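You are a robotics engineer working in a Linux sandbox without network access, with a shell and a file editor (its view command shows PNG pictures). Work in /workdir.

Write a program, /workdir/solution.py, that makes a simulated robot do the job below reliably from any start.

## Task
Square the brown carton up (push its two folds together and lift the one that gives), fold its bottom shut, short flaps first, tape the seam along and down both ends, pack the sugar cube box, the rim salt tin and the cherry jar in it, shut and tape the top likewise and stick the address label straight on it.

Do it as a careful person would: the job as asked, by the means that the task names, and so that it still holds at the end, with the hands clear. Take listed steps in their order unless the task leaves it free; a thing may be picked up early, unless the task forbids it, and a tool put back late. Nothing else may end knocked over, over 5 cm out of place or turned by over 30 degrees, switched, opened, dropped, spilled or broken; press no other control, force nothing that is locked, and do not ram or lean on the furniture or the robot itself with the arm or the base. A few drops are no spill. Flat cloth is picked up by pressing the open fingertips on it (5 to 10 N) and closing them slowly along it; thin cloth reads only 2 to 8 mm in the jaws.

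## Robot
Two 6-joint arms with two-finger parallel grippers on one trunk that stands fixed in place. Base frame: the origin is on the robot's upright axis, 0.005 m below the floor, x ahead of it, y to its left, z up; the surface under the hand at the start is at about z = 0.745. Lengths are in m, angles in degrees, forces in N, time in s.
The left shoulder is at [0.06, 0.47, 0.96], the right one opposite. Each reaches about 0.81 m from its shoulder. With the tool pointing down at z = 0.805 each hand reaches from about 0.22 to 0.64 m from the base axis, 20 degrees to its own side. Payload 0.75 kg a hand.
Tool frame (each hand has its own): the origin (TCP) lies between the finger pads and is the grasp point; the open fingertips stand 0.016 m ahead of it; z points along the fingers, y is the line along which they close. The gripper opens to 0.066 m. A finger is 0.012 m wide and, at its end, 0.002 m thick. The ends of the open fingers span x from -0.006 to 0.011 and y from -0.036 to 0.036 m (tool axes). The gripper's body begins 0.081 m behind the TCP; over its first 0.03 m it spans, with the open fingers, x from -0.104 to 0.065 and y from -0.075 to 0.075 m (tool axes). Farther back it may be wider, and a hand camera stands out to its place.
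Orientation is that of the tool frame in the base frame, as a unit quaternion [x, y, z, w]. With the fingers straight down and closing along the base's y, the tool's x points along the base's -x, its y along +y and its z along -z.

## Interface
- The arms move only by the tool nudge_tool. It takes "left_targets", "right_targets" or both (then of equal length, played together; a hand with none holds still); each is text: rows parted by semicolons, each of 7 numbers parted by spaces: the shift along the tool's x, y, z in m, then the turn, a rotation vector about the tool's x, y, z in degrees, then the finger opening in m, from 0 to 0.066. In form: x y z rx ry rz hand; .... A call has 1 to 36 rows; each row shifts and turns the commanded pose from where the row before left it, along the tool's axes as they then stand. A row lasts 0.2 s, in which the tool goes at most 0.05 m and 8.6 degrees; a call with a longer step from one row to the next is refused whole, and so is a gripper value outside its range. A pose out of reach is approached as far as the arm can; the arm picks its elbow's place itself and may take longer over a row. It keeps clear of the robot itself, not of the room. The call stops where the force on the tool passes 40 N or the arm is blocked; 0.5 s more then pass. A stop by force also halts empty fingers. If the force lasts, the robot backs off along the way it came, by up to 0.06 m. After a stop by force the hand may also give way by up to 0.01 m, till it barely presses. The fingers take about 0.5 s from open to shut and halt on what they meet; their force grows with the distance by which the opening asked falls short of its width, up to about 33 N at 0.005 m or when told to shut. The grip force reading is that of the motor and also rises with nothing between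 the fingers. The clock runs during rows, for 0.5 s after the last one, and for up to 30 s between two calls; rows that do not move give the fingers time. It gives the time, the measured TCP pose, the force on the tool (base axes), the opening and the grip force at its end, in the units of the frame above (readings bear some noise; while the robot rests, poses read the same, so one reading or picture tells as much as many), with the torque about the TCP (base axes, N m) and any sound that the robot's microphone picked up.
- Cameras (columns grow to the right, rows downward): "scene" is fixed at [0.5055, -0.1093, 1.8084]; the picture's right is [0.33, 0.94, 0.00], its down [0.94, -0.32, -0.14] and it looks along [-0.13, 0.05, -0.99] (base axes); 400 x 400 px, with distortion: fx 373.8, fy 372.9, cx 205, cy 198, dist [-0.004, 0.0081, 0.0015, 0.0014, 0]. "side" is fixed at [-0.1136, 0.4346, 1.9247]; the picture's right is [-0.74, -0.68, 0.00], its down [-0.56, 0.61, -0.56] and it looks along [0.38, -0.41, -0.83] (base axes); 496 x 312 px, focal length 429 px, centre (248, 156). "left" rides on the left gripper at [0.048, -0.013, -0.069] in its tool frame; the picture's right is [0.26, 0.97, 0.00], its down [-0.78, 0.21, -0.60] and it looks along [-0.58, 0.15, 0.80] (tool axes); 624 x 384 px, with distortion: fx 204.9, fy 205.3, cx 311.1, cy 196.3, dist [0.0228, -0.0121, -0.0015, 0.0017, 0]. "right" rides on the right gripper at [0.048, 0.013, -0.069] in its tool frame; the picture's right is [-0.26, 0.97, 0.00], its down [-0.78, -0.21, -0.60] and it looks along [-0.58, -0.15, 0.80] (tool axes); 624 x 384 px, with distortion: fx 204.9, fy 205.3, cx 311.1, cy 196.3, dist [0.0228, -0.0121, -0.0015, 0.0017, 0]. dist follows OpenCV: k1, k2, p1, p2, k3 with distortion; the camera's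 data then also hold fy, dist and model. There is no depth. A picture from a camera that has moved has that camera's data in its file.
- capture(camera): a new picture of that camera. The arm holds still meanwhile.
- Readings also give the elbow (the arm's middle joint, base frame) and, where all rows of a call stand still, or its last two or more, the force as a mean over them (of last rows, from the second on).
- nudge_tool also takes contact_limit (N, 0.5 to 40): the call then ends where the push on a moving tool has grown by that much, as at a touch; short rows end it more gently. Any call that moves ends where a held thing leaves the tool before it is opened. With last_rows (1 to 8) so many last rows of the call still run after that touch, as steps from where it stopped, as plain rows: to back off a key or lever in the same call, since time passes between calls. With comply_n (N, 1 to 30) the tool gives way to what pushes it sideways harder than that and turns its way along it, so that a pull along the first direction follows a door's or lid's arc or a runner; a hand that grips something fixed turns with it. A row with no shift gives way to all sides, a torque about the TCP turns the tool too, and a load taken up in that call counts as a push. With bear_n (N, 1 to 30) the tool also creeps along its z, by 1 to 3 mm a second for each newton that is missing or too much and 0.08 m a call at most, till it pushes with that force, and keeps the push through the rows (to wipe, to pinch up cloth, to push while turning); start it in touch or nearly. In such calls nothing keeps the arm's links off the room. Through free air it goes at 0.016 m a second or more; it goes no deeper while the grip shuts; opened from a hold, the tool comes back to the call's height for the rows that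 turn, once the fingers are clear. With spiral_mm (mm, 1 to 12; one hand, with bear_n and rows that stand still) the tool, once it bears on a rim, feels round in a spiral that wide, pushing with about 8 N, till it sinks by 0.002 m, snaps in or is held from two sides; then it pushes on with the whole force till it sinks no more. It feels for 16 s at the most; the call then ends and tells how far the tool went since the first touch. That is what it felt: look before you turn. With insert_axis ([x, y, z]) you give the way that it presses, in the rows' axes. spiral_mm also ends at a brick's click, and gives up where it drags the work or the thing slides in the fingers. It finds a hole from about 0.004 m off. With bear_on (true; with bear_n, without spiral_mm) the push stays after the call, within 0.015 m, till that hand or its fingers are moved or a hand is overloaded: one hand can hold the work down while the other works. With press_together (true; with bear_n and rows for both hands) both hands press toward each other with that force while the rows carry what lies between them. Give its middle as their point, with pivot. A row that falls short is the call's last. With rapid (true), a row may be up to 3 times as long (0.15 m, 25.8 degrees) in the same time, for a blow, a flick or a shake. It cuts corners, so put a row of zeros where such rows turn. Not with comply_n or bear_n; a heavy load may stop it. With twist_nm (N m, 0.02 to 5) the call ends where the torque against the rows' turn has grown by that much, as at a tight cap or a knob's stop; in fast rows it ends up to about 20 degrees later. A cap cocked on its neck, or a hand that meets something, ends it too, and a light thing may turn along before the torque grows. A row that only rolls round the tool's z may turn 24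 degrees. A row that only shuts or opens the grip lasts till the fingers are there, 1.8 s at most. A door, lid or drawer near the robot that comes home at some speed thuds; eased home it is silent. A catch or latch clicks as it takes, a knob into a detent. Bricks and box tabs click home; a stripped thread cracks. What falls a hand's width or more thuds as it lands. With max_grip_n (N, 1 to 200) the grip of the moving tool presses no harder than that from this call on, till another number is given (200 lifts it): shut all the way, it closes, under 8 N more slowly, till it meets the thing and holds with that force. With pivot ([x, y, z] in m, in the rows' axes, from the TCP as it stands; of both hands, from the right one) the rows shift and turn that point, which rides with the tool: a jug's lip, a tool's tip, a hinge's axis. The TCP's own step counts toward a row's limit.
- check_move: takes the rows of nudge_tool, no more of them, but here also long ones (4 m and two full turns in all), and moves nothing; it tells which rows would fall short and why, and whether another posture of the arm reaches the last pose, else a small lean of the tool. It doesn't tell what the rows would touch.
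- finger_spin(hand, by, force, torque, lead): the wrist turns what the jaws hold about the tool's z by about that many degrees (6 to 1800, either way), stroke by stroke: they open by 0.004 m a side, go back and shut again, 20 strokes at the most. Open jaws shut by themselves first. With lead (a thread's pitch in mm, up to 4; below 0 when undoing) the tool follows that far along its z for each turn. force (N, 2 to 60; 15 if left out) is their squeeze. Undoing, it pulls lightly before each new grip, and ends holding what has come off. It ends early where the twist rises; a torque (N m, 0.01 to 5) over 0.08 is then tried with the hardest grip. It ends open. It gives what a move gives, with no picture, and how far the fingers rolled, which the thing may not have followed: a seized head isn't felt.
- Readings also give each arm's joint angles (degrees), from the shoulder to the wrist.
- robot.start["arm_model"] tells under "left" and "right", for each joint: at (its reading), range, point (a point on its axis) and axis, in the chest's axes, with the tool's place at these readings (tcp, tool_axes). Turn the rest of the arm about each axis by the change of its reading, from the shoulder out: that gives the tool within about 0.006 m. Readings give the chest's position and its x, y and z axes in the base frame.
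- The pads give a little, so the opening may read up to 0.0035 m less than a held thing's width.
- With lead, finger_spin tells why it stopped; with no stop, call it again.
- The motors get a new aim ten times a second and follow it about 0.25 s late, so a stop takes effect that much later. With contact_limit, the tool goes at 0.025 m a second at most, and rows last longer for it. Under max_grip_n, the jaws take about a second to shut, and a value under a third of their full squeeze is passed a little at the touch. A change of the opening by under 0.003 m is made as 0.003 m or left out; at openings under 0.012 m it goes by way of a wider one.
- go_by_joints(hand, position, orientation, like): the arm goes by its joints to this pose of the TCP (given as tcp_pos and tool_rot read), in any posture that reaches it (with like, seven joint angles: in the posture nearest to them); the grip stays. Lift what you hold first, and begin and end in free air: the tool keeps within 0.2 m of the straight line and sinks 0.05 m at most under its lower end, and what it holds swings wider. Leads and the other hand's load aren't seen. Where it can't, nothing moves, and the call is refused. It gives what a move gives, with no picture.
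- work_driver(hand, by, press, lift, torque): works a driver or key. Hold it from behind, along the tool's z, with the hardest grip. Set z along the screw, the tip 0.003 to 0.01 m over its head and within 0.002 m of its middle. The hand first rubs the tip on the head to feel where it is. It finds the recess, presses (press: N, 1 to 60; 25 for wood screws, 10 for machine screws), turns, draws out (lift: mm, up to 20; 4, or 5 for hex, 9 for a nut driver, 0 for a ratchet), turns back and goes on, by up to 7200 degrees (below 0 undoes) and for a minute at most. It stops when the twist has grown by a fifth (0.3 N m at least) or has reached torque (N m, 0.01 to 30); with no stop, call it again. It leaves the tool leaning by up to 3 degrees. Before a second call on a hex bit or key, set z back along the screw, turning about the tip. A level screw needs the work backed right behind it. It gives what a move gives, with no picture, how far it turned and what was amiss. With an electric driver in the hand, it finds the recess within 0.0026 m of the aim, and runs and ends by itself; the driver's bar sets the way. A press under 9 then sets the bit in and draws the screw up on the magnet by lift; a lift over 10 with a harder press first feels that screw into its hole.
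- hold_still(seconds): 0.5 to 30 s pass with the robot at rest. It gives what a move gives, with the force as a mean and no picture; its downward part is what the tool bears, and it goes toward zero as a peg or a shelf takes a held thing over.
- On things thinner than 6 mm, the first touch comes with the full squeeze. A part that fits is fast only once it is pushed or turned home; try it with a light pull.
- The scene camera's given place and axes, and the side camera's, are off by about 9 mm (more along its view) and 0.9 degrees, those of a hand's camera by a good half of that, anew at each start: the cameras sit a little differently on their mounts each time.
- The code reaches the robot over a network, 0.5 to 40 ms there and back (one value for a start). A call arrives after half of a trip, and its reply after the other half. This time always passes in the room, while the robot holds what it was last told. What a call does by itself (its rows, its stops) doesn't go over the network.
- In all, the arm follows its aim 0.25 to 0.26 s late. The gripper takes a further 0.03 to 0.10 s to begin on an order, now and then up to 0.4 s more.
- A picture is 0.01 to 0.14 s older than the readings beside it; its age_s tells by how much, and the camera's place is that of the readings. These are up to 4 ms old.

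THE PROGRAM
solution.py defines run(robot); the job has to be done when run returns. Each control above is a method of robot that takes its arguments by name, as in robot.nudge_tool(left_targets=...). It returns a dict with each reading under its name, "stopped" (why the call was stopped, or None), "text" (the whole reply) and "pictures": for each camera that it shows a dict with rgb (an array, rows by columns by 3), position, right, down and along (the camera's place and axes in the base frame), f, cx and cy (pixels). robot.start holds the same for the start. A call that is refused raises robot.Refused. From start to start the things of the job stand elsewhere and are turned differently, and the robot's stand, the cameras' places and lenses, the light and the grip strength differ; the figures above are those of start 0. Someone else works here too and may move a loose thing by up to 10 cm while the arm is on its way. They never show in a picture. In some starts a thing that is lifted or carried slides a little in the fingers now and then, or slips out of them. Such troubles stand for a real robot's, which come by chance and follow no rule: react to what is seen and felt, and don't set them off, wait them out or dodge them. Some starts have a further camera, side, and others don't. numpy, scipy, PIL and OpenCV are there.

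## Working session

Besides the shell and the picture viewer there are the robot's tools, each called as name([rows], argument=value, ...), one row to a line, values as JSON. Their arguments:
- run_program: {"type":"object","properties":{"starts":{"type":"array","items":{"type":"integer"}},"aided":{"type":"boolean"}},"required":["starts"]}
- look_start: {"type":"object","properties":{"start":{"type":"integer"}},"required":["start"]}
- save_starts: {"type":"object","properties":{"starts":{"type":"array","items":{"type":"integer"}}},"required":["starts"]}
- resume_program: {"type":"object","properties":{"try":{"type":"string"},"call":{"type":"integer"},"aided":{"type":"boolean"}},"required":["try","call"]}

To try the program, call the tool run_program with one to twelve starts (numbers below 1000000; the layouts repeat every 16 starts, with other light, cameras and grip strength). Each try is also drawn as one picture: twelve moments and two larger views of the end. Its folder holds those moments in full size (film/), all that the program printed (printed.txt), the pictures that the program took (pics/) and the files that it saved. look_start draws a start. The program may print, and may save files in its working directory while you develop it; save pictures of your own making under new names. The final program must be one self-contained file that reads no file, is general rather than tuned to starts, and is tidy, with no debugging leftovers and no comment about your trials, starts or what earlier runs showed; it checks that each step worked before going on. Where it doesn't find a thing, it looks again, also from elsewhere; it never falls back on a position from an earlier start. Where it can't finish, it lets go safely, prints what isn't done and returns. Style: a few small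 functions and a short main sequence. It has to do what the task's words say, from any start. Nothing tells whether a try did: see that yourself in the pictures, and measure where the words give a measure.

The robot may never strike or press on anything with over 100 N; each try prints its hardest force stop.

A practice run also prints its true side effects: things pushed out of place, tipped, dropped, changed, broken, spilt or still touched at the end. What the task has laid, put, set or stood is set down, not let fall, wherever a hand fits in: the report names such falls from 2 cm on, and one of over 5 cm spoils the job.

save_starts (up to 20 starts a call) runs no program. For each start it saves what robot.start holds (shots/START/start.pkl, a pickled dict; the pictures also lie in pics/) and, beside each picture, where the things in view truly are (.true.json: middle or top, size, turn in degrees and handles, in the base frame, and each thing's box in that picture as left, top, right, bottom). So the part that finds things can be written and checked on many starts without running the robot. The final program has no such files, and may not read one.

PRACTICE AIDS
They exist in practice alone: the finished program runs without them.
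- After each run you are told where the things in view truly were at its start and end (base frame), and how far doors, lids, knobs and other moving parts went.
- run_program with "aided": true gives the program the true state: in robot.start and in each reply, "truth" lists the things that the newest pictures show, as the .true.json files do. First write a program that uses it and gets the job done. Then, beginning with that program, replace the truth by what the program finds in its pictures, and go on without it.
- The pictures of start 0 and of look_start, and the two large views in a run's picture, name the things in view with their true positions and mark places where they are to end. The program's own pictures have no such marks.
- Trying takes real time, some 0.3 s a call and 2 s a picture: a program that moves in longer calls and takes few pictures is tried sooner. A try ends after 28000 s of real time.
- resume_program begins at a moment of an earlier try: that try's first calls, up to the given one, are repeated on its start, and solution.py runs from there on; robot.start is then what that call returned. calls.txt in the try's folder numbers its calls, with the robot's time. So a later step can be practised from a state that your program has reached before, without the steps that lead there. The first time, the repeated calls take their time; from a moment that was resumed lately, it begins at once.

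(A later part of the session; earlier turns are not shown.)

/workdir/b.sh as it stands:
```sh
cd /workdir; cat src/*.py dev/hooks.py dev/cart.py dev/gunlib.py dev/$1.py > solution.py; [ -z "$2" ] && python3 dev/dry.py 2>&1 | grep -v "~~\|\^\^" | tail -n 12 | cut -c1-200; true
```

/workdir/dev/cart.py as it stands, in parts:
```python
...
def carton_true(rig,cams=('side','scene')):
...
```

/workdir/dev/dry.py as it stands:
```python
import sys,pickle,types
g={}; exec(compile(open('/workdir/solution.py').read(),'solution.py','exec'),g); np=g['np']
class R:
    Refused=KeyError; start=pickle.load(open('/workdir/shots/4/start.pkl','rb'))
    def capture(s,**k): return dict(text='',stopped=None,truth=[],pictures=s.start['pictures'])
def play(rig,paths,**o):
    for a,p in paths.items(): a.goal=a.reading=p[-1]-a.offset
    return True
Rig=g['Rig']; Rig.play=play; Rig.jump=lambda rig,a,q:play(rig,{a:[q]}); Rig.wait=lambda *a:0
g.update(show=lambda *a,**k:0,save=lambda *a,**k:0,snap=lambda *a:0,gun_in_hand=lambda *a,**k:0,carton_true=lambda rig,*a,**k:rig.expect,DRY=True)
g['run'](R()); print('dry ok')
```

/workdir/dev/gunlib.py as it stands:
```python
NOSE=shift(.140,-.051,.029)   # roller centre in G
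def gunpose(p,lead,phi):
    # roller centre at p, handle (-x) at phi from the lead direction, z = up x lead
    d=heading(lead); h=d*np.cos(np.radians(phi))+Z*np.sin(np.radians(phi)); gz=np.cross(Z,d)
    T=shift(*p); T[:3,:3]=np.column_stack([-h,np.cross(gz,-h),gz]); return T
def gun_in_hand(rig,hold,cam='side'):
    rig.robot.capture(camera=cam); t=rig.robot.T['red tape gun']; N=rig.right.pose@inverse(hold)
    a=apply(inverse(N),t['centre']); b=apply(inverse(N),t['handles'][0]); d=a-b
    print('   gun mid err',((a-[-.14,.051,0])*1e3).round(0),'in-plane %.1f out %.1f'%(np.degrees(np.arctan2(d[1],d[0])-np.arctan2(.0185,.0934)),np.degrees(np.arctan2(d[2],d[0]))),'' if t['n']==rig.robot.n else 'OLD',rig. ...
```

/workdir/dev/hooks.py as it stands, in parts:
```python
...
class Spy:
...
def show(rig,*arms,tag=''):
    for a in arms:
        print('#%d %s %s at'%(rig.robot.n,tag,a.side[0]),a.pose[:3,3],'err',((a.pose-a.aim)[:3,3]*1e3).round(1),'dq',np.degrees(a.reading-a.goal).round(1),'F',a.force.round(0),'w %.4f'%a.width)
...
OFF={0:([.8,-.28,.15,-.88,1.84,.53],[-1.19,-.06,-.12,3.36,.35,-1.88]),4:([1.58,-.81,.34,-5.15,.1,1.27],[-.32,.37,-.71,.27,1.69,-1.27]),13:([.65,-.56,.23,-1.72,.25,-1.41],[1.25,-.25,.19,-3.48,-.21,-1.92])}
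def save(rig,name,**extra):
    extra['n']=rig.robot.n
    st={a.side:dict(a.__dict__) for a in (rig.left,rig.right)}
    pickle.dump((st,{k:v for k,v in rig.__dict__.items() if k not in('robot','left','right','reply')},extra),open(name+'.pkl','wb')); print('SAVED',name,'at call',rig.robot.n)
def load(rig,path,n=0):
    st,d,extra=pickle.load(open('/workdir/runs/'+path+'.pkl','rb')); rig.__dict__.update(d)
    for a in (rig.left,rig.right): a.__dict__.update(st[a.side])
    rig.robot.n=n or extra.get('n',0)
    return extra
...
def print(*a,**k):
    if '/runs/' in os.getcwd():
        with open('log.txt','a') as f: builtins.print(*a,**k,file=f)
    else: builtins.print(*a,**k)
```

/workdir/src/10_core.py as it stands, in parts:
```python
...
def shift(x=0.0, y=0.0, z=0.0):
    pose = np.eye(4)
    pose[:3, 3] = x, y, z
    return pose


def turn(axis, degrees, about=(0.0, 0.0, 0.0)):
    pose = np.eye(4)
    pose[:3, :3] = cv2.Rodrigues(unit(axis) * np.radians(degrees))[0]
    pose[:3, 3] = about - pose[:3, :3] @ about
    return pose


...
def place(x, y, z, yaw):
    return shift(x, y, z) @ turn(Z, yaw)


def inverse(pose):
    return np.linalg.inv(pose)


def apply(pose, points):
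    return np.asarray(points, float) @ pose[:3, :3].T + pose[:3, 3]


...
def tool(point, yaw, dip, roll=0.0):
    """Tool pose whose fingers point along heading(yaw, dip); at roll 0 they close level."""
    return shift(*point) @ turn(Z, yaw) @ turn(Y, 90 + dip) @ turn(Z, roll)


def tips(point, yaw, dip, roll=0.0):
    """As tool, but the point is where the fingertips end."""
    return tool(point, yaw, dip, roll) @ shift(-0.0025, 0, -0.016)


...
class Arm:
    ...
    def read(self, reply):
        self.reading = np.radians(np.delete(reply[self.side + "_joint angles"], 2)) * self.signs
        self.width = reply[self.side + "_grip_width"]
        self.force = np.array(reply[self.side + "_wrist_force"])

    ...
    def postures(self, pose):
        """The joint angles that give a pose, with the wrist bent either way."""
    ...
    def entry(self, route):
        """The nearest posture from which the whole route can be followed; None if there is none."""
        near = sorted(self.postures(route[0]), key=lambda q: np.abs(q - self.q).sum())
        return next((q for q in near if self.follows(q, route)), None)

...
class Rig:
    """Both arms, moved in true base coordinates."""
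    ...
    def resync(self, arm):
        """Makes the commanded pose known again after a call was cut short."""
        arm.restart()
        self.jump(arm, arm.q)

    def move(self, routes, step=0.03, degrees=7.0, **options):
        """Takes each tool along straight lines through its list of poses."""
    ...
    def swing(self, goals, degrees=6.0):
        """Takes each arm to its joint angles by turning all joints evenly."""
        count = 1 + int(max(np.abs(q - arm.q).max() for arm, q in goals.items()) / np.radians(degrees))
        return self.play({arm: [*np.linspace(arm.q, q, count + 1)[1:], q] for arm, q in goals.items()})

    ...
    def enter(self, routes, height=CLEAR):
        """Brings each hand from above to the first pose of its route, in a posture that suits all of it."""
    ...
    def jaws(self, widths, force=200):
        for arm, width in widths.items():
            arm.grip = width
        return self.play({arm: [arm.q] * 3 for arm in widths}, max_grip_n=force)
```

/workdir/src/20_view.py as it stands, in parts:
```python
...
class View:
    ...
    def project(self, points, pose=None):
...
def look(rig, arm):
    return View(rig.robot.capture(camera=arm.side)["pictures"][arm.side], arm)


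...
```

View /workdir/start0/pics/000_side.png

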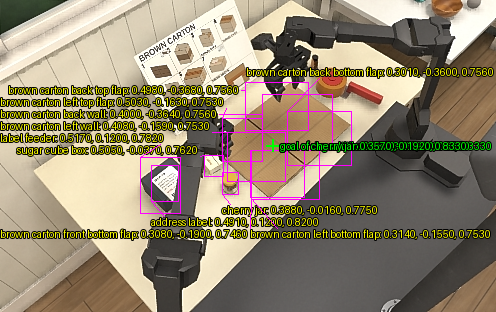

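```bash
cd /workdir && ls tmp | head -80 && ls runs | tail -40 | tr '\n' ' ' && ls runs/*/*.png | grep -v "film\|pics" | tr '\n' ' ' | cut -c1-2500
cat > dev/off.py <<'E'
import sys,pickle,glob
src=''.join(open(f).read() for f in sorted(glob.glob('/workdir/src/*.py'))+['/workdir/dev/%s.py'%n for n in('hooks','cart','gunlib')])
exec(compile(src,'sol','exec'))
class _R:
    Refused=KeyError; n=0
    def __init__(s,k=4): s.start=pickle.load(open('/workdir/shots/%d/start.pkl'%k,'rb'))
def mk(k=4):
    rig=Rig(_R(k)); return rig,rig.left,rig.right
E
cat > tmp/t.py <<'E'
exec(open('/workdir/dev/off.py').read())
rig,L,R=mk(); x=load(rig,'037_start4/gun'); K=x['K']; hold=x['hold']
print(hold, np.degrees(R.q))
g=lambda x,z,phi: K@gunpose([x,0,z],180,phi)@hold
for a in [(.18,.12,95),(.14,.01,110),(.14,.01,95),(.137,.07,90),(.1,.07,70),(.07,.07,80),(0,.07,80),(0,.07,60),(-.07,.07,60),(-.137,.07,50),(-.137,0,40),(-.137,0,20)]:
    print(a,g(*a)[:3,3],[np.degrees(q).round() for q in R.postures(g(*a))])
E
python3 tmp/t.py
```

```text
calm.pkl
m.png
m2.png
002_start0 003_start2 004_start2 005_start0 005_start13 005_start4 006_start4 007_start4 008_start4 009_start4 010_start4 011_start4 012_start4 013_start4 014_start4 015_start4 016_start4 017_start4 018_start4 019_start4 020_start4 021_start4 022_start4 023_start4 024_start4 025_start4 026_start4 027_start4 028_start4 029_start4 030_start4 031_start4 032_start4 033_start4 034_start4 035_start4 036_start4 037_start4 038_start4 runs/009_start4/gun.png runs/035_start4/hand.png 
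[[-0.799  0.     0.602 -0.178]
 [ 0.     1.     0.     0.032]
 [-0.602  0.    -0.799 -0.003]
 [ 0.     0.     0.     1.   ]] [-28.579 -11.17  108.463  28.068  56.305 -50.852]
(0.18, 0.12, 95) [ 0.583 -0.278  1.178] [array([  5.,  27.,  43.,  48.,  84., 126.]), array([   5.,   27.,   43., -132.,  -84.,  -54.])]
(0.14, 0.01, 110) [ 0.587 -0.28   1.05 ] [array([  3.,  31.,  64.,  56.,  78., 117.]), array([   3.,   31.,   64., -124.,  -78.,  -63.])]
(0.14, 0.01, 95) [ 0.546 -0.263  1.068] [array([  7.,  16.,  82.,  53.,  64., 105.]), array([   7.,   16.,   82., -127.,  -64.,  -75.])]
(0.137, 0.07, 90) [ 0.529 -0.256  1.132] [array([  9.,  11.,  78.,  48.,  66., 112.]), array([   9.,   11.,   78., -132.,  -66.,  -68.])]
(0.1, 0.07, 70) [ 0.437 -0.218  1.132] [array([ 23., -10., 105.,  39.,  41., 106.]), array([  23.,  -10.,  105., -141.,  -41.,  -74.])]
(0.07, 0.07, 80) [ 0.439 -0.219  1.134] [array([ 21.,  -8., 100.,  42.,  50., 111.]), array([  21.,   -8.,  100., -138.,  -50.,  -69.])]
(0, 0.07, 80) [ 0.374 -0.192  1.134] [array([ 31., -17., 109.,  35.,  44., 122.]), array([  31.,  -17.,  109., -145.,  -44.,  -58.])]
(0, 0.07, 60) [ 0.317 -0.168  1.124] [array([ 52., -25., 121.,  -9.,  26., 155.]), array([ 52., -25., 121., 171., -26., -25.])]
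(-0.07, 0.07, 60) [ 0.252 -0.142  1.124] [array([  70.,  -27.,  122.,  -36.,   34., -172.]), array([ 70., -27., 122., 144., -34.,   8.])]
(-0.137, 0.07, 50) [ 0.164 -0.105  1.11 ] [array([  97.,  -20.,  121.,  -64.,   54., -142.]), array([ 97., -20., 121., 116., -54.,  38.])]
(-0.137, 0, 40) [ 0.14  -0.096  1.022] [array([ 104.,   -8.,  131.,  -82.,   59., -120.]), array([104.,  -8., 131.,  98., -59.,  60.])]
(-0.137, 0, 20) [ 0.102 -0.08   0.975] [array([ 113.,   11.,  128.,  -89.,   75., -115.]), array([113.,  11., 128.,  91., -75.,  65.])]
```

View /workdir/runs/009_start4/gun.png

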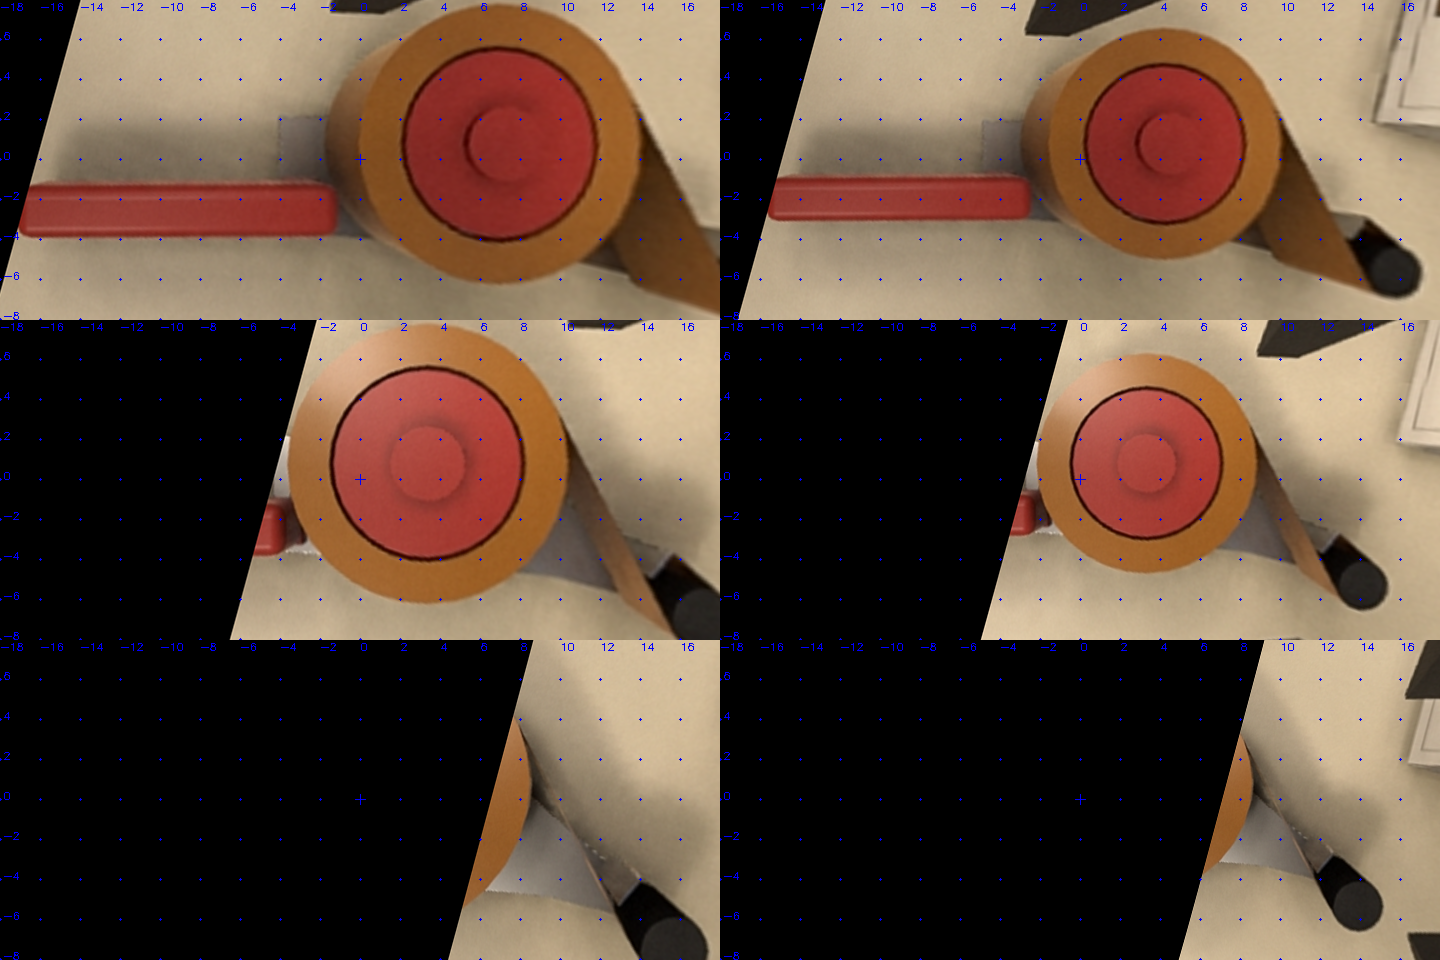

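```bash
cd /workdir && ls runs/009_start4/pics runs/010_start4/pics runs/011_start4/pics runs/012_start4/pics | tr '\n' ' '; python3 -c "
import pickle
s=pickle.load(open('shots/4/start.pkl','rb'))
print(s['arm_model']['right']['range'])
"; cat shots/4/pics/000_side.true.json | python3 -c "
import json,sys
d=json.load(sys.stdin)
for t in (d if isinstance(d,list) else d.get('things')): 
    if 'gun' in t['name'] or 'label' in t['name'] or 'tape' in t['name']: print(t)
"
```

```text
runs/009_start4/pics: 000_left.json 000_left.png 000_right.json 000_right.png 000_scene.json 000_scene.png 000_side.json 000_side.png 003_right.json 003_right.png 006_right.json 006_right.png 008_right.json 008_right.png 010_right.json 010_right.png 013_right.json 013_right.png 015_right.json 015_right.png 017_right.json 017_right.png 018_side.json 018_side.png 021_right.json 021_right.png 022_side.json 022_side.png 024_right.json 024_right.png 025_side.json 025_side.png 027_right.json 027_right.png 028_side.json 028_side.png 031_right.json 031_right.png 032_side.json 032_side.png  runs/010_start4/pics: 000_left.json 000_left.png 000_right.json 000_right.png 000_scene.json 000_scene.png 000_side.json 000_side.png 007_right.json 007_right.png 012_right.json 012_right.png 017_right.json 017_right.png 022_right.json 022_right.png 027_right.json 027_right.png 032_right.json 032_right.png 037_right.json 037_right.png 042_right.json 042_right.png 047_right.json 047_right.png 052_right.json 052_right.png 057_right.json 057_right.png 062_right.json 062_right.png 067_right.json 067_right.png 072_right.json 072_right.png  runs/011_start4/pics: 000_left.json 000_left.png 000_right.json 000_right.png 000_scene.json 000_scene.png 000_side.json 000_side.png 007_side.json 007_side.png 014_side.json 014_side.png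 016_left.json 016_left.png 018_left.json 018_left.png 020_left.json 020_left.png 023_left.json 023_left.png 025_left.json 025_left.png 027_left.json 027_left.png 029_left.json 029_left.png 032_left.json 032_left.png 034_left.json 034_left.png 037_left.json 037_left.png 039_left.json 039_left.png 042_left.json 042_left.png 044_left.json 044_left.png 047_left.json 047_left.png 049_left.json 049_left.png  runs/012_start4/pics: 015_side.json 015_side.png 018_left.json 018_left.png 021_left.json 021_left.png 024_left.json 024_left.png 027_left.json 027_left.png 029_left.json 029_left.png 031_left.json 031_left.png [[-175.0, 175.0], [-104.0, 70.0], [0.0, 0.0], [2.0, 178.0], [-175.0, 175.0], [-105.0, 126.0], [-175.0, 175.0]]
{'name': 'address label', 'centre': [0.541, 0.134, 0.817], 'size': [0.076, 0.114, 0.0], 'yaw': -113.0, 'tilt': 0, 'foot_top_z': [0.817, 0.818], 'box': [247, 102, 282, 118]}
{'name': 'label feeder', 'centre': [0.565, 0.123, 0.78], 'size': [0.12, 0.118, 0.075], 'yaw': -113.0, 'tilt': 0, 'foot_top_z': [0.742, 0.817], 'box': [253, 99, 290, 139]}
```

```bash
cd /workdir && cat montage.py | head -30; python3 montage.py tmp/m.png 3 0.8 runs/009_start4/pics/0{03,06,08,10,13,15,17}_right.png runs/012_start4/pics/0{18,21,24,27,29}_left.png
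```

```text
import sys, cv2, numpy as np
def montage(paths, out, cols, scale=1.0):
    ims=[cv2.imread(p) if isinstance(p,str) else p for p in paths]
    ims=[cv2.resize(i,None,fx=scale,fy=scale,interpolation=cv2.INTER_CUBIC) for i in ims]
    h=max(i.shape[0] for i in ims); w=max(i.shape[1] for i in ims)
    rows=(len(ims)+cols-1)//cols
    M=np.zeros((rows*h,cols*w,3),np.uint8)
    for k,i in enumerate(ims):
        r,c=divmod(k,cols); M[r*h:r*h+i.shape[0],c*w:c*w+i.shape[1]]=i
    cv2.imwrite(out,M)
if __name__=='__main__':
    montage(sys.argv[4:],sys.argv[1],int(sys.argv[2]),float(sys.argv[3]))
```

View /workdir/tmp/m.png

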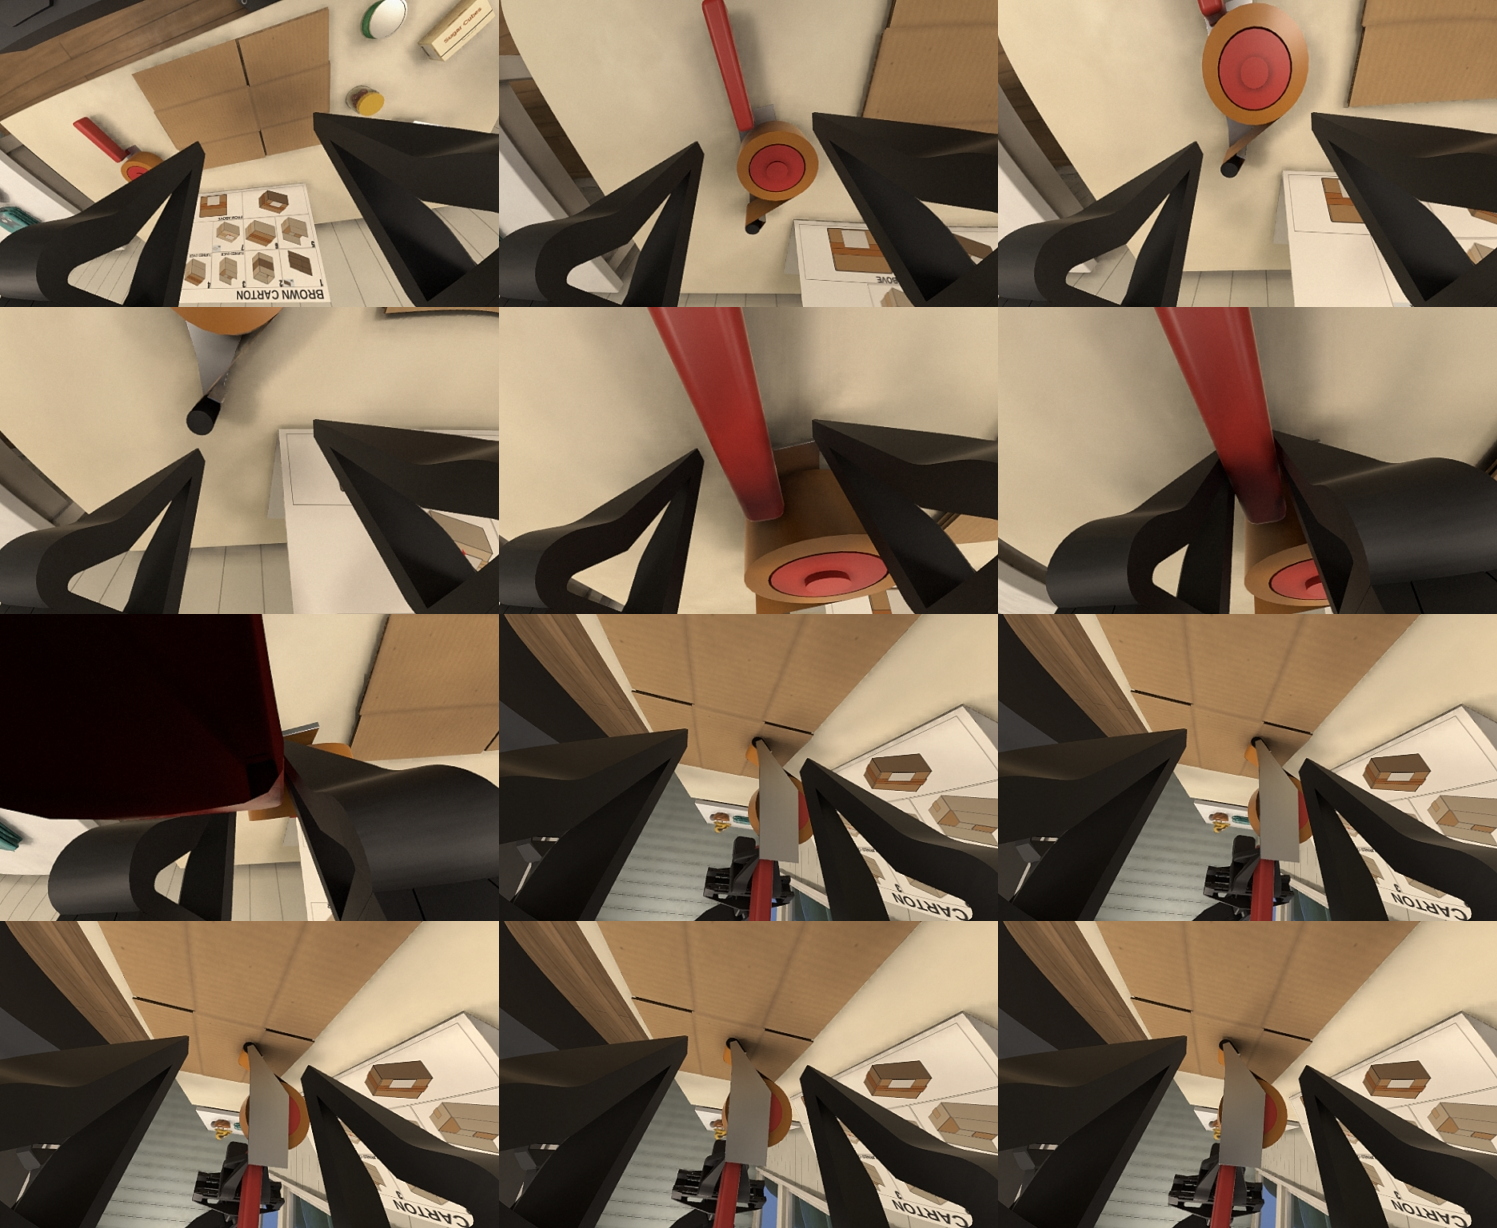

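```bash
cd /workdir && python3 montage.py tmp/m.png 4 0.6 runs/010_start4/pics/0{07,12,17,22,27,32,37,42,47,52,57,62,67,72}_right.png
```

```text
(no output)
```

View /workdir/tmp/m.png

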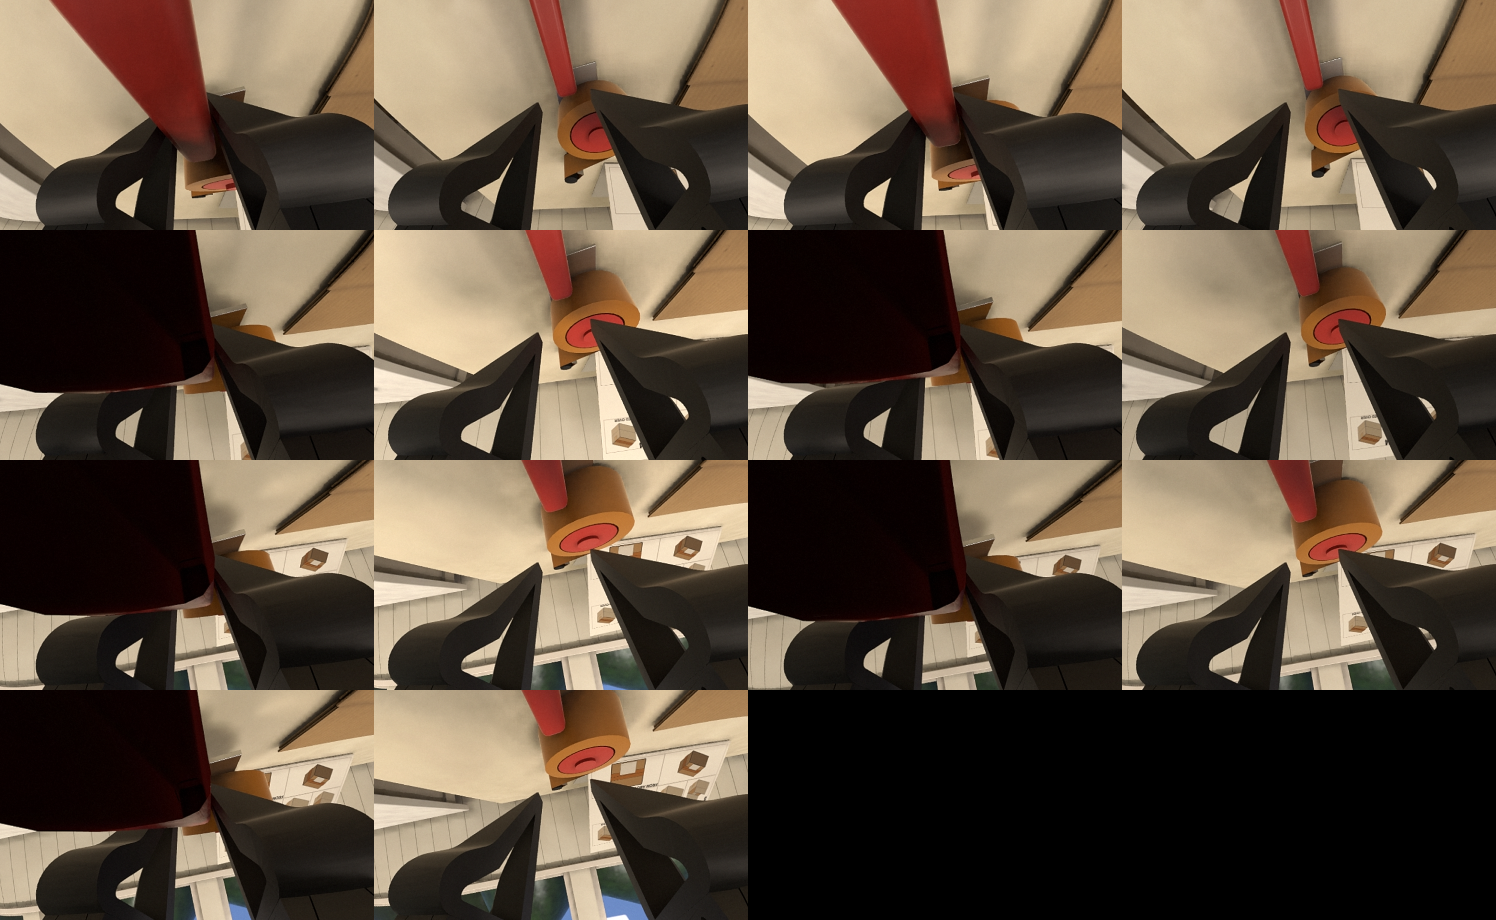

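```bash
cd /workdir && cat > dev/e21.py <<'E'
def run(robot):
    rig=Rig(Spy(robot)); L,R=rig.left,rig.right
    L.offset,R.offset=np.radians(OFF[4]); rig.resync(L); rig.resync(R)
    G=place(.472,-.561,.742,12); T=G@tips([-.030,-.019,.012],0,53); R.grip=.04
    hold=inverse(G@NOSE)@T
    rig.enter({R:[shift(z=.08)@T,T]}); rig.move({R:[T]}); rig.jaws({R:0}); R.load=(.26,apply(inverse(hold),[-.12,.05,0]))
    rig.move({R:[shift(z=.06)@T]},step=.008); rig.move({R:[shift(z=.20)@T]})
    P=np.array([.42,-.10,.95]); TL=tool(P+[0,.075,-.04],-90,15)
    rig.enter({L:[TL]}); ims=[]
    for N in [place(*P,y)@turn(Y,p)@turn(X,r) for y,p,r in ((0,0,0),(30,0,0),(60,0,0),(90,0,0),(110,0,0),(0,0,-45),(0,0,-90),(0,0,-120))]+[gunpose(P,l,90) for l in (180,135,90,45,0)]:
        try:
            rig.enter({R:[shift(0,-.1,0)@N@hold,N@hold]},1.0); rig.move({R:[N@hold]})
        except Failed: print('skip'); continue
        if 'DRY' not in globals():
            v=look(rig,L); u=v.project(P).astype(int); im=cv2.getRectSubPix(v.rgb[...,::-1].copy(),(200,200),(float(u[0]),float(u[1]))); ims.append(cv2.resize(im,None,fx=2,fy=2,interpolation=cv2.INTER_CUBIC))
        rig.move({R:[shift(0,-.1,0)@N@hold]})
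    if ims:
        ims+=[0*ims[0]]*(-len(ims)%4); cv2.imwrite('nose.png',np.vstack([np.hstack(ims[i:i+4]) for i in range(0,len(ims),4)]))
E
sh b.sh e21
```

```text
skip
skip
skip
skip
dry ok
```

run_program(starts=[4], aided=true)

```text
start 4: the program ran to its end; ended at 118 s after 70 calls; force stops 0; side effects: gift gun is still touched; picture: runs/039_start4/film.png
truly, at the start (base frame, m): brown carton middle [0.401, -0.137, 0.744], turned -88.0 degrees; sugar cube box middle [0.337, 0.19, 0.759], turned 132.0 degrees; brown carton inside top [0.352, -0.139, 0.831], turned -88.0 degrees; rim salt tin middle [0.296, 0.061, 0.759], turned 123.0 degrees; cherry jar middle [0.429, 0.044, 0.772], turned 159.0 degrees; address label middle [0.541, 0.134, 0.817], turned -113.0 degrees; brown carton left bottom flap middle [0.305, -0.105, 0.751], turned to 0.0 degrees (shut 90.0, open 0.0); brown carton front bottom flap middle [0.302, -0.14, 0.744], turned to 0.0 degrees (shut 90.0, open 0.0); brown carton left wall middle [0.4, -0.102, 0.751], turned to 2.0 degrees (shut 90.0, open 0.0); brown carton back bottom flap middle [0.307, -0.31, 0.754], turned to 0.0 degrees (shut 90.0, open 0.0); brown carton back wall middle [0.406, -0.307, 0.754], turned to 178.0 degrees (shut 90.0, open 0.0); brown carton left top flap middle [0.495, -0.099, 0.751], turned to 0.0 degrees (shut 90.0, open 0.0); label feeder middle [0.565, 0.123, 0.78], turned -113.0 degrees; brown carton front top flap middle [0.5, -0.134, 0.744], turned to 0.0 degrees (shut 90.0, open 0.0); brown carton back top flap middle [0.505, -0.304, 0.754], turned to 0.0 degrees (shut 90.0, open 0.0)
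truly, at the end (base frame, m): sugar cube box middle [0.337, 0.19, 0.759], turned 132.0 degrees; brown carton inside top [0.352, -0.139, 0.831], turned -88.0 degrees; rim salt tin middle [0.296, 0.061, 0.759], turned 123.0 degrees; cherry jar middle [0.429, 0.044, 0.772], turned 159.0 degrees; address label middle [0.541, 0.134, 0.817], turned -113.0 degrees; red tape gun middle [0.387, -0.236, 1.091], turned -37.0 degrees; brown carton left wall middle [0.4, -0.102, 0.751], turned to 2.0 degrees (shut 90.0, open 0.0); brown carton left top flap middle [0.495, -0.099, 0.751], turned to 0.0 degrees (shut 90.0, open 0.0); brown carton left bottom flap middle [0.305, -0.105, 0.751], turned to 0.0 degrees (shut 90.0, open 0.0); brown carton front top flap middle [0.5, -0.134, 0.744], turned to 0.0 degrees (shut 90.0, open 0.0); brown carton front bottom flap middle [0.302, -0.14, 0.744], turned to 0.0 degrees (shut 90.0, open 0.0); label feeder middle [0.565, 0.123, 0.78], turned -113.0 degrees; brown carton back wall middle [0.406, -0.307, 0.754], turned to 178.0 degrees (shut 90.0, open 0.0); brown carton back top flap middle [0.505, -0.304, 0.754], turned to 0.0 degrees (shut 90.0, open 0.0); brown carton back bottom flap middle [0.307, -0.31, 0.754], turned to 0.0 degrees (shut 90.0, open 0.0); leaflet middle [0.762, -0.295, 0.875], turned -93.0 degrees
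truly, parts that move: brown carton left bottom flap turns from 90 (shut) to 0 (open) degrees: 0 at the start, 0 to 0 on the way, 0 at the end; brown carton front bottom flap turns from 90 (shut) to 0 (open) degrees: 0 at the start, 0 to 0 on the way, 0 at the end; brown carton left wall turns from 90 (shut) to 0 (open) degrees: 2 at the start, 2 to 2 on the way, 2 at the end; brown carton back bottom flap turns from 90 (shut) to 0 (open) degrees: 0 at the start, 0 to 0 on the way, 0 at the end; brown carton back wall turns from 90 (shut) to 0 (open) degrees: 178 at the start, 178 to 178 on the way, 178 at the end; brown carton left top flap turns from 90 (shut) to 0 (open) degrees: 0 at the start, 0 to 0 on the way, 0 at the end; brown carton front top flap turns from 90 (shut) to 0 (open) degrees: 0 at the start, 0 to 0 on the way, 0 at the end; brown carton back top flap turns from 90 (shut) to 0 (open) degrees: 0 at the start, 0 to 0 on the way, 0 at the end
```

View /workdir/runs/039_start4/nose.png

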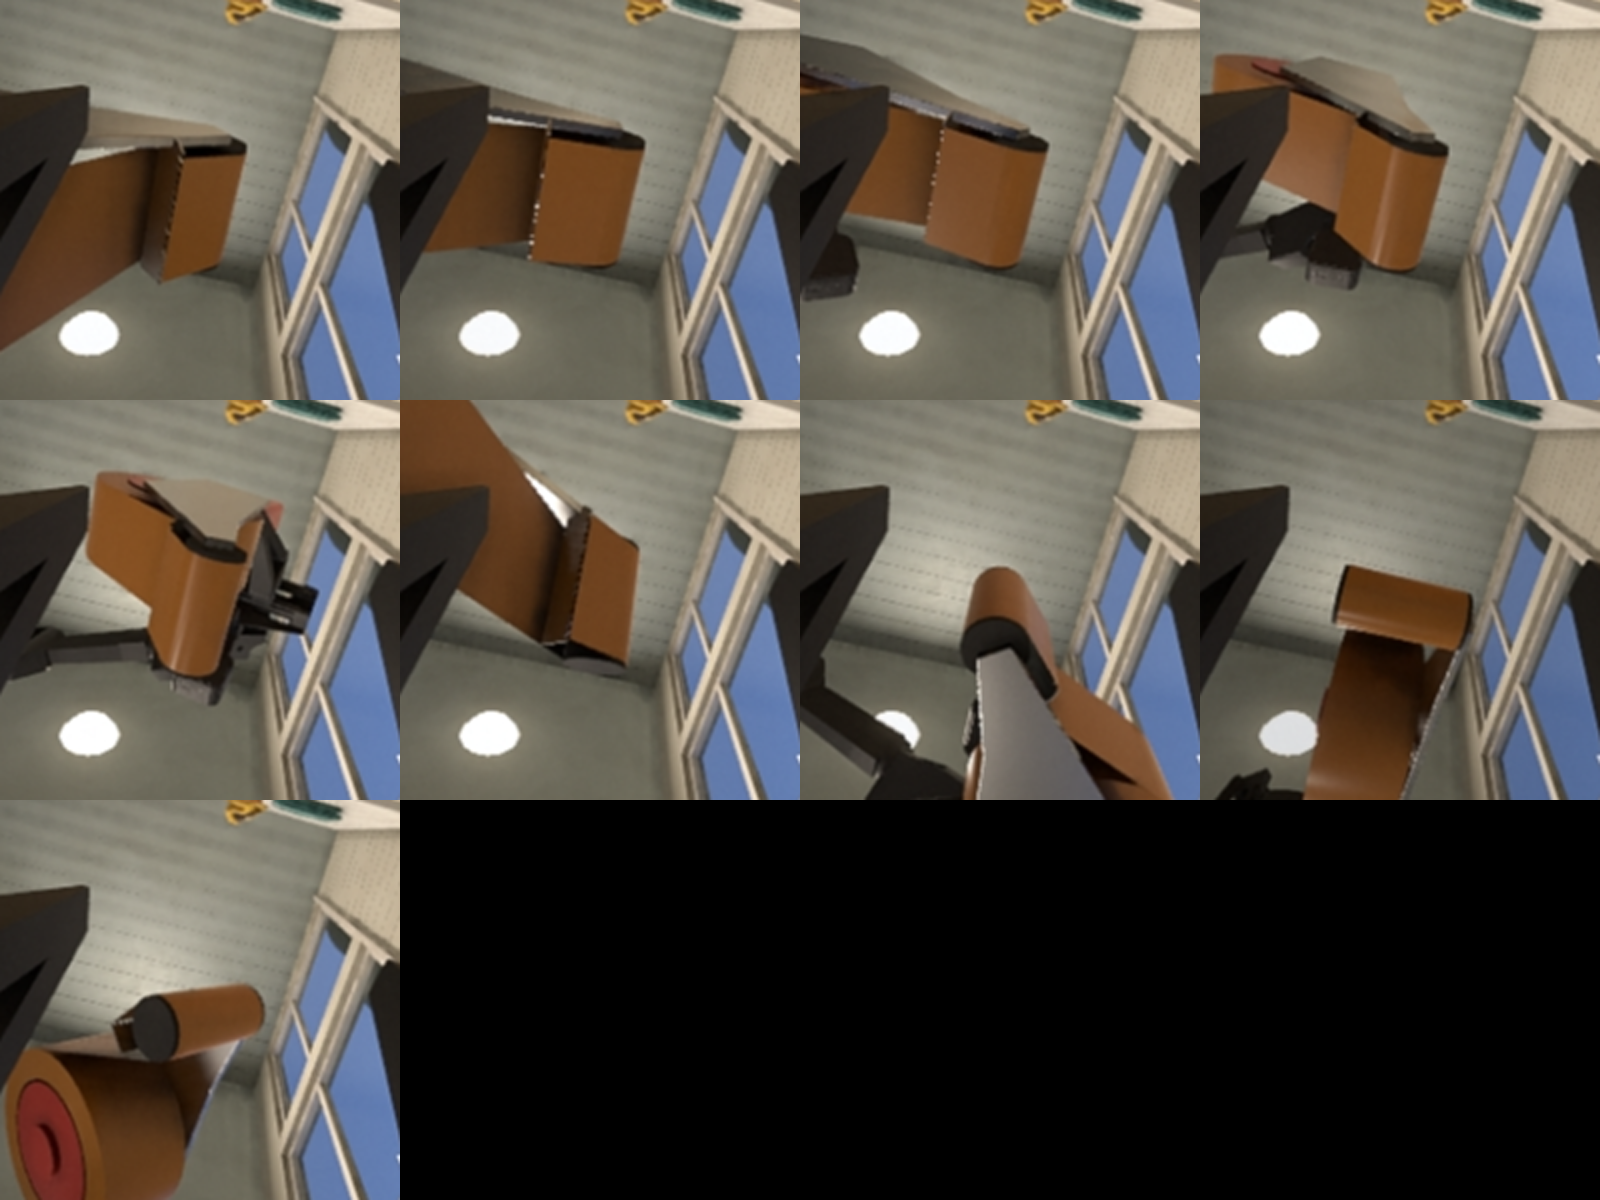

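```bash
cd /workdir && cat > tmp/t.py <<'E'
exec(open('/workdir/dev/off.py').read())
rig,L,R=mk()
for dip,roll in ((53,0),(58,180)):
  hold=inverse(NOSE)@tips([-.030,-.019,.012],0,dip,roll)
  for xc,yc in ((.37,-.19),(.42,-.19),(.42,-.3)):
    for yaw in (20,0,-22,-40,-55,-70,-90):
        K=place(xc,yc,.884,yaw)
        g=lambda x,z,phi: K@gunpose([x,0,z],180,phi)@hold
        rt=[g(.14,.01,100),g(.137,.07,90),g(0,.07,80),g(-.137,.07,50),g(-.137,0,45)]
        q=R.entry(rt)
        print(dip,roll,xc,yc,yaw,q is not None,[np.degrees(R.postures(p)[0]).round()[[0,3,4,5]] if R.postures(p) else None for p in rt[::2]])
import json
for k in range(16):
    for c in ('scene','side','right'):
        try: d=json.load(open('shots/%d/pics/000_%s.true.json'%(k,c)))
        except: continue
        t=[t for t in (d if isinstance(d,list) else d.get('things')) if 'gun' in t['name']]
        if t:
            t=t[0]; h=np.array(t['handles'][0]); c=np.array(t['centre']); y=np.degrees(np.arctan2(*(c-h)[1::-1]))-11.2
            G=place(c[0],c[1],.742,y); print(k,c,round(y),[[np.degrees(q).round()[3:] for q in R.postures(G@tips([-.03,-.019,.012],0,d,r))] for d,r in((53,0),(58,180))]); break
E
python3 tmp/t.py
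```

```text
53 0 0.37 -0.19 20 False [None, array([20., 54., 83., 81.]), array([20., 65., 61., 44.])]
53 0 0.37 -0.19 0 False [array([ 13.,  53.,  91., 113.]), array([23., 50., 64., 95.]), array([  97.,  -75.,   32., -142.])]
53 0 0.37 -0.19 -22 False [array([  6.,  54.,  69., 109.]), array([ 31.,  35.,  43., 123.]), array([ 101.,  -79.,   54., -122.])]
53 0 0.37 -0.19 -40 False [array([  2.,  55.,  54., 112.]), array([ 42.,   1.,  34., 166.]), array([  96.,  -72.,   66., -123.])]
53 0 0.37 -0.19 -55 False [array([  1.,  53.,  42., 120.]), array([  51.,  -29.,   40., -155.]), array([  91.,  -68.,   77., -127.])]
53 0 0.37 -0.19 -70 False [array([  4.,  41.,  30., 141.]), array([  58.,  -45.,   54., -131.]), array([  84.,  -65.,   89., -134.])]
53 0 0.37 -0.19 -90 False [array([  20.,  -22.,   28., -140.]), array([  63.,  -52.,   73., -113.]), None]
53 0 0.42 -0.19 20 False [None, array([18., 53., 87., 82.]), array([11., 70., 65., 29.])]
53 0 0.42 -0.19 0 False [None, array([20., 51., 67., 94.]), array([  74.,  -68.,   12., -159.])]
53 0 0.42 -0.19 -22 False [array([  6.,  52.,  74., 115.]), array([ 27.,  38.,  46., 117.]), array([  90.,  -83.,   44., -124.])]
53 0 0.42 -0.19 -40 False [array([  2.,  53.,  56., 116.]), array([ 35.,  10.,  35., 155.]), array([  88.,  -75.,   59., -125.])]
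53 0 0.42 -0.19 -55 False [array([  1.,  52.,  43., 122.]), array([  43.,  -21.,   37., -166.]), array([  84.,  -69.,   71., -129.])]
53 0 0.42 -0.19 -70 False [array([  3.,  42.,  29., 139.]), array([  50.,  -41.,   48., -138.]), array([  79.,  -65.,   85., -138.])]
53 0 0.42 -0.19 -90 False [array([  16.,  -17.,   23., -147.]), array([  56.,  -51.,   68., -118.]), None]
53 0 0.42 -0.3 20 False [None, array([ 2., 53., 98., 72.]), array([-39.,  53., 106.,   3.])]
53 0 0.42 -0.3 0 False [None, array([ 2., 53., 81., 82.]), array([21., 55., 47., 64.])]
53 0 0.42 -0.3 -22 False [array([ -7.,  53.,  84., 107.]), array([ 6., 49., 60., 99.]), array([  90.,  -77.,   45., -132.])]
53 0 0.42 -0.3 -40 False [array([-12.,  54.,  68., 107.]), array([ 14.,  34.,  43., 124.]), array([  88.,  -77.,   58., -121.])]
53 0 0.42 -0.3 -55 False [array([-16.,  55.,  56., 110.]), array([ 24.,   5.,  35., 161.]), array([  83.,  -73.,   67., -121.])]
53 0 0.42 -0.3 -70 False [array([-18.,  54.,  45., 117.]), array([  33.,  -27.,   40., -159.]), array([  76.,  -68.,   77., -124.])]
53 0 0.42 -0.3 -90 False [array([-15.,  38.,  30., 145.]), array([  43.,  -47.,   58., -126.]), array([  68.,  -64.,   92., -133.])]
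58 180 0.37 -0.19 20 False [None, array([  19.,   59.,   84., -102.]), array([  14.,   71.,   70., -144.])]
58 180 0.37 -0.19 0 True [array([ 12.,  58.,  88., -71.]), array([ 22.,  57.,  64., -91.]), array([ 93., -83.,  25.,  44.])]
58 180 0.37 -0.19 -22 True [array([  6.,  60.,  67., -75.]), array([ 30.,  44.,  40., -66.]), array([100., -86.,  51.,  64.])]
58 180 0.37 -0.19 -40 True [array([  2.,  62.,  52., -74.]), array([ 41.,   5.,  28., -18.]), array([ 96., -78.,  63.,  62.])]
58 180 0.37 -0.19 -55 True [array([  1.,  62.,  39., -68.]), array([ 51., -34.,  34.,  30.]), array([ 91., -72.,  73.,  57.])]
58 180 0.37 -0.19 -70 True [array([  4.,  51.,  25., -49.]), array([ 58., -52.,  50.,  55.]), array([ 85., -69.,  85.,  49.])]
58 180 0.37 -0.19 -90 False [array([ 22., -35.,  24.,  52.]), array([ 64., -58.,  71.,  71.]), None]
58 180 0.42 -0.19 20 False [None, array([  17.,   59.,   88., -100.]), array([   8.,   73.,   71., -157.])]
58 180 0.42 -0.19 0 False [None, array([ 19.,  57.,  67., -91.]), array([  70., -100.,    3.,   51.])]
58 180 0.42 -0.19 -22 True [array([  5.,  58.,  71., -70.]), array([ 25.,  47.,  43., -71.]), array([ 89., -92.,  41.,  63.])]
58 180 0.42 -0.19 -40 True [array([  2.,  60.,  53., -71.]), array([ 35.,  17.,  28., -32.]), array([ 88., -81.,  56.,  60.])]
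58 180 0.42 -0.19 -55 True [array([  1.,  61.,  39., -67.]), array([ 43., -25.,  30.,  18.]), array([ 84., -74.,  67.,  55.])]
58 180 0.42 -0.19 -70 True [array([  3.,  54.,  24., -52.]), array([ 50., -48.,  44.,  48.]), array([ 79., -69.,  80.,  46.])]
58 180 0.42 -0.19 -90 False [array([ 17., -30.,  18.,  46.]), array([ 57., -57.,  65.,  67.]), None]
58 180 0.42 -0.3 20 False [None, array([   1.,   58.,  100., -110.]), None]
58 180 0.42 -0.3 0 False [None, array([   1.,   59.,   82., -102.]), array([   7.,   67.,   60., -131.])]
58 180 0.42 -0.3 -22 True [array([ -7.,  59.,  81., -76.]), array([  5.,  56.,  60., -87.]), array([ 88., -84.,  40.,  53.])]
58 180 0.42 -0.3 -40 True [array([-13.,  61.,  66., -78.]), array([ 13.,  43.,  40., -64.]), array([ 87., -84.,  55.,  64.])]
58 180 0.42 -0.3 -55 True [array([-17.,  63.,  54., -76.]), array([ 23.,  11.,  29., -24.]), array([ 83., -78.,  64.,  63.])]
58 180 0.42 -0.3 -70 True [array([-19.,  63.,  42., -71.]), array([ 33., -31.,  33.,  25.]), array([ 77., -73.,  73.,  59.])]
58 180 0.42 -0.3 -90 True [array([-15.,  47.,  24., -44.]), array([ 44., -54.,  54.,  59.]), array([ 68., -68.,  88.,  51.])]
2 [ 0.537 -0.555  0.771] -7 [[array([ 155.,   11., -161.]), array([-25., -11.,  19.])], [array([121.,   5.,  53.]), array([ -59.,   -5., -127.])]]
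```

```bash
cd /workdir && cat > dev/e20.py <<'E'
def run(robot):
    rig=Rig(Spy(robot)); L,R=rig.left,rig.right
    x=load(rig,'037_start4/shut'); K=rig.expect=x['K']
    G=place(.472,-.561,.742,12); T=G@tips([-.030,-.019,.012],0,58,180); R.grip=.04
    hold=inverse(G@NOSE)@T
    rig.enter({R:[shift(z=.08)@T,T]}); rig.move({R:[T]}); show(rig,R); rig.jaws({R:0}); R.load=(.26,apply(inverse(hold),[-.12,.05,0]))
    rig.move({R:[shift(z=.06)@T]},step=.008); show(rig,R); gun_in_hand(rig,hold)
    rig.move({R:[shift(z=.30)@T]})
    def where():
        show(rig,R); return carton_true(rig,('side','scene','left'))
    g=lambda x,z,phi: K@gunpose([x,0,z],180,phi)@hold
    q=R.entry([g(.18,.12,95),g(.14,.01,95),g(.137,.07,90),g(0,.07,80),g(-.137,.07,50),g(-.137,0,40)])
    print(np.degrees([R.q,q]))
    rig.swing({R:q},4); rig.move({R:[g(.16,.008,95)]},step=.015); gun_in_hand(rig,hold); save(rig,'ready',K=K,hold=hold)
    for p in ([(.133,.008,95)],[(.133,.04,95)],[(.133,.058,95),(.131,.065,93),(.124,.067,90),(.11,.066,90)],[(.06,.066,88)]):
        rig.move({R:[g(*a) for a in p]},step=.005,degrees=3); where()
    gun_in_hand(rig,hold); save(rig,'half',K=K,hold=hold)
E
sh b.sh e20
```

```text
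[[-27.194  -9.703 105.47   22.651  60.407 133.691]
 [  4.065  24.898  49.751  52.53   79.354 -58.429]]
dry ok
```

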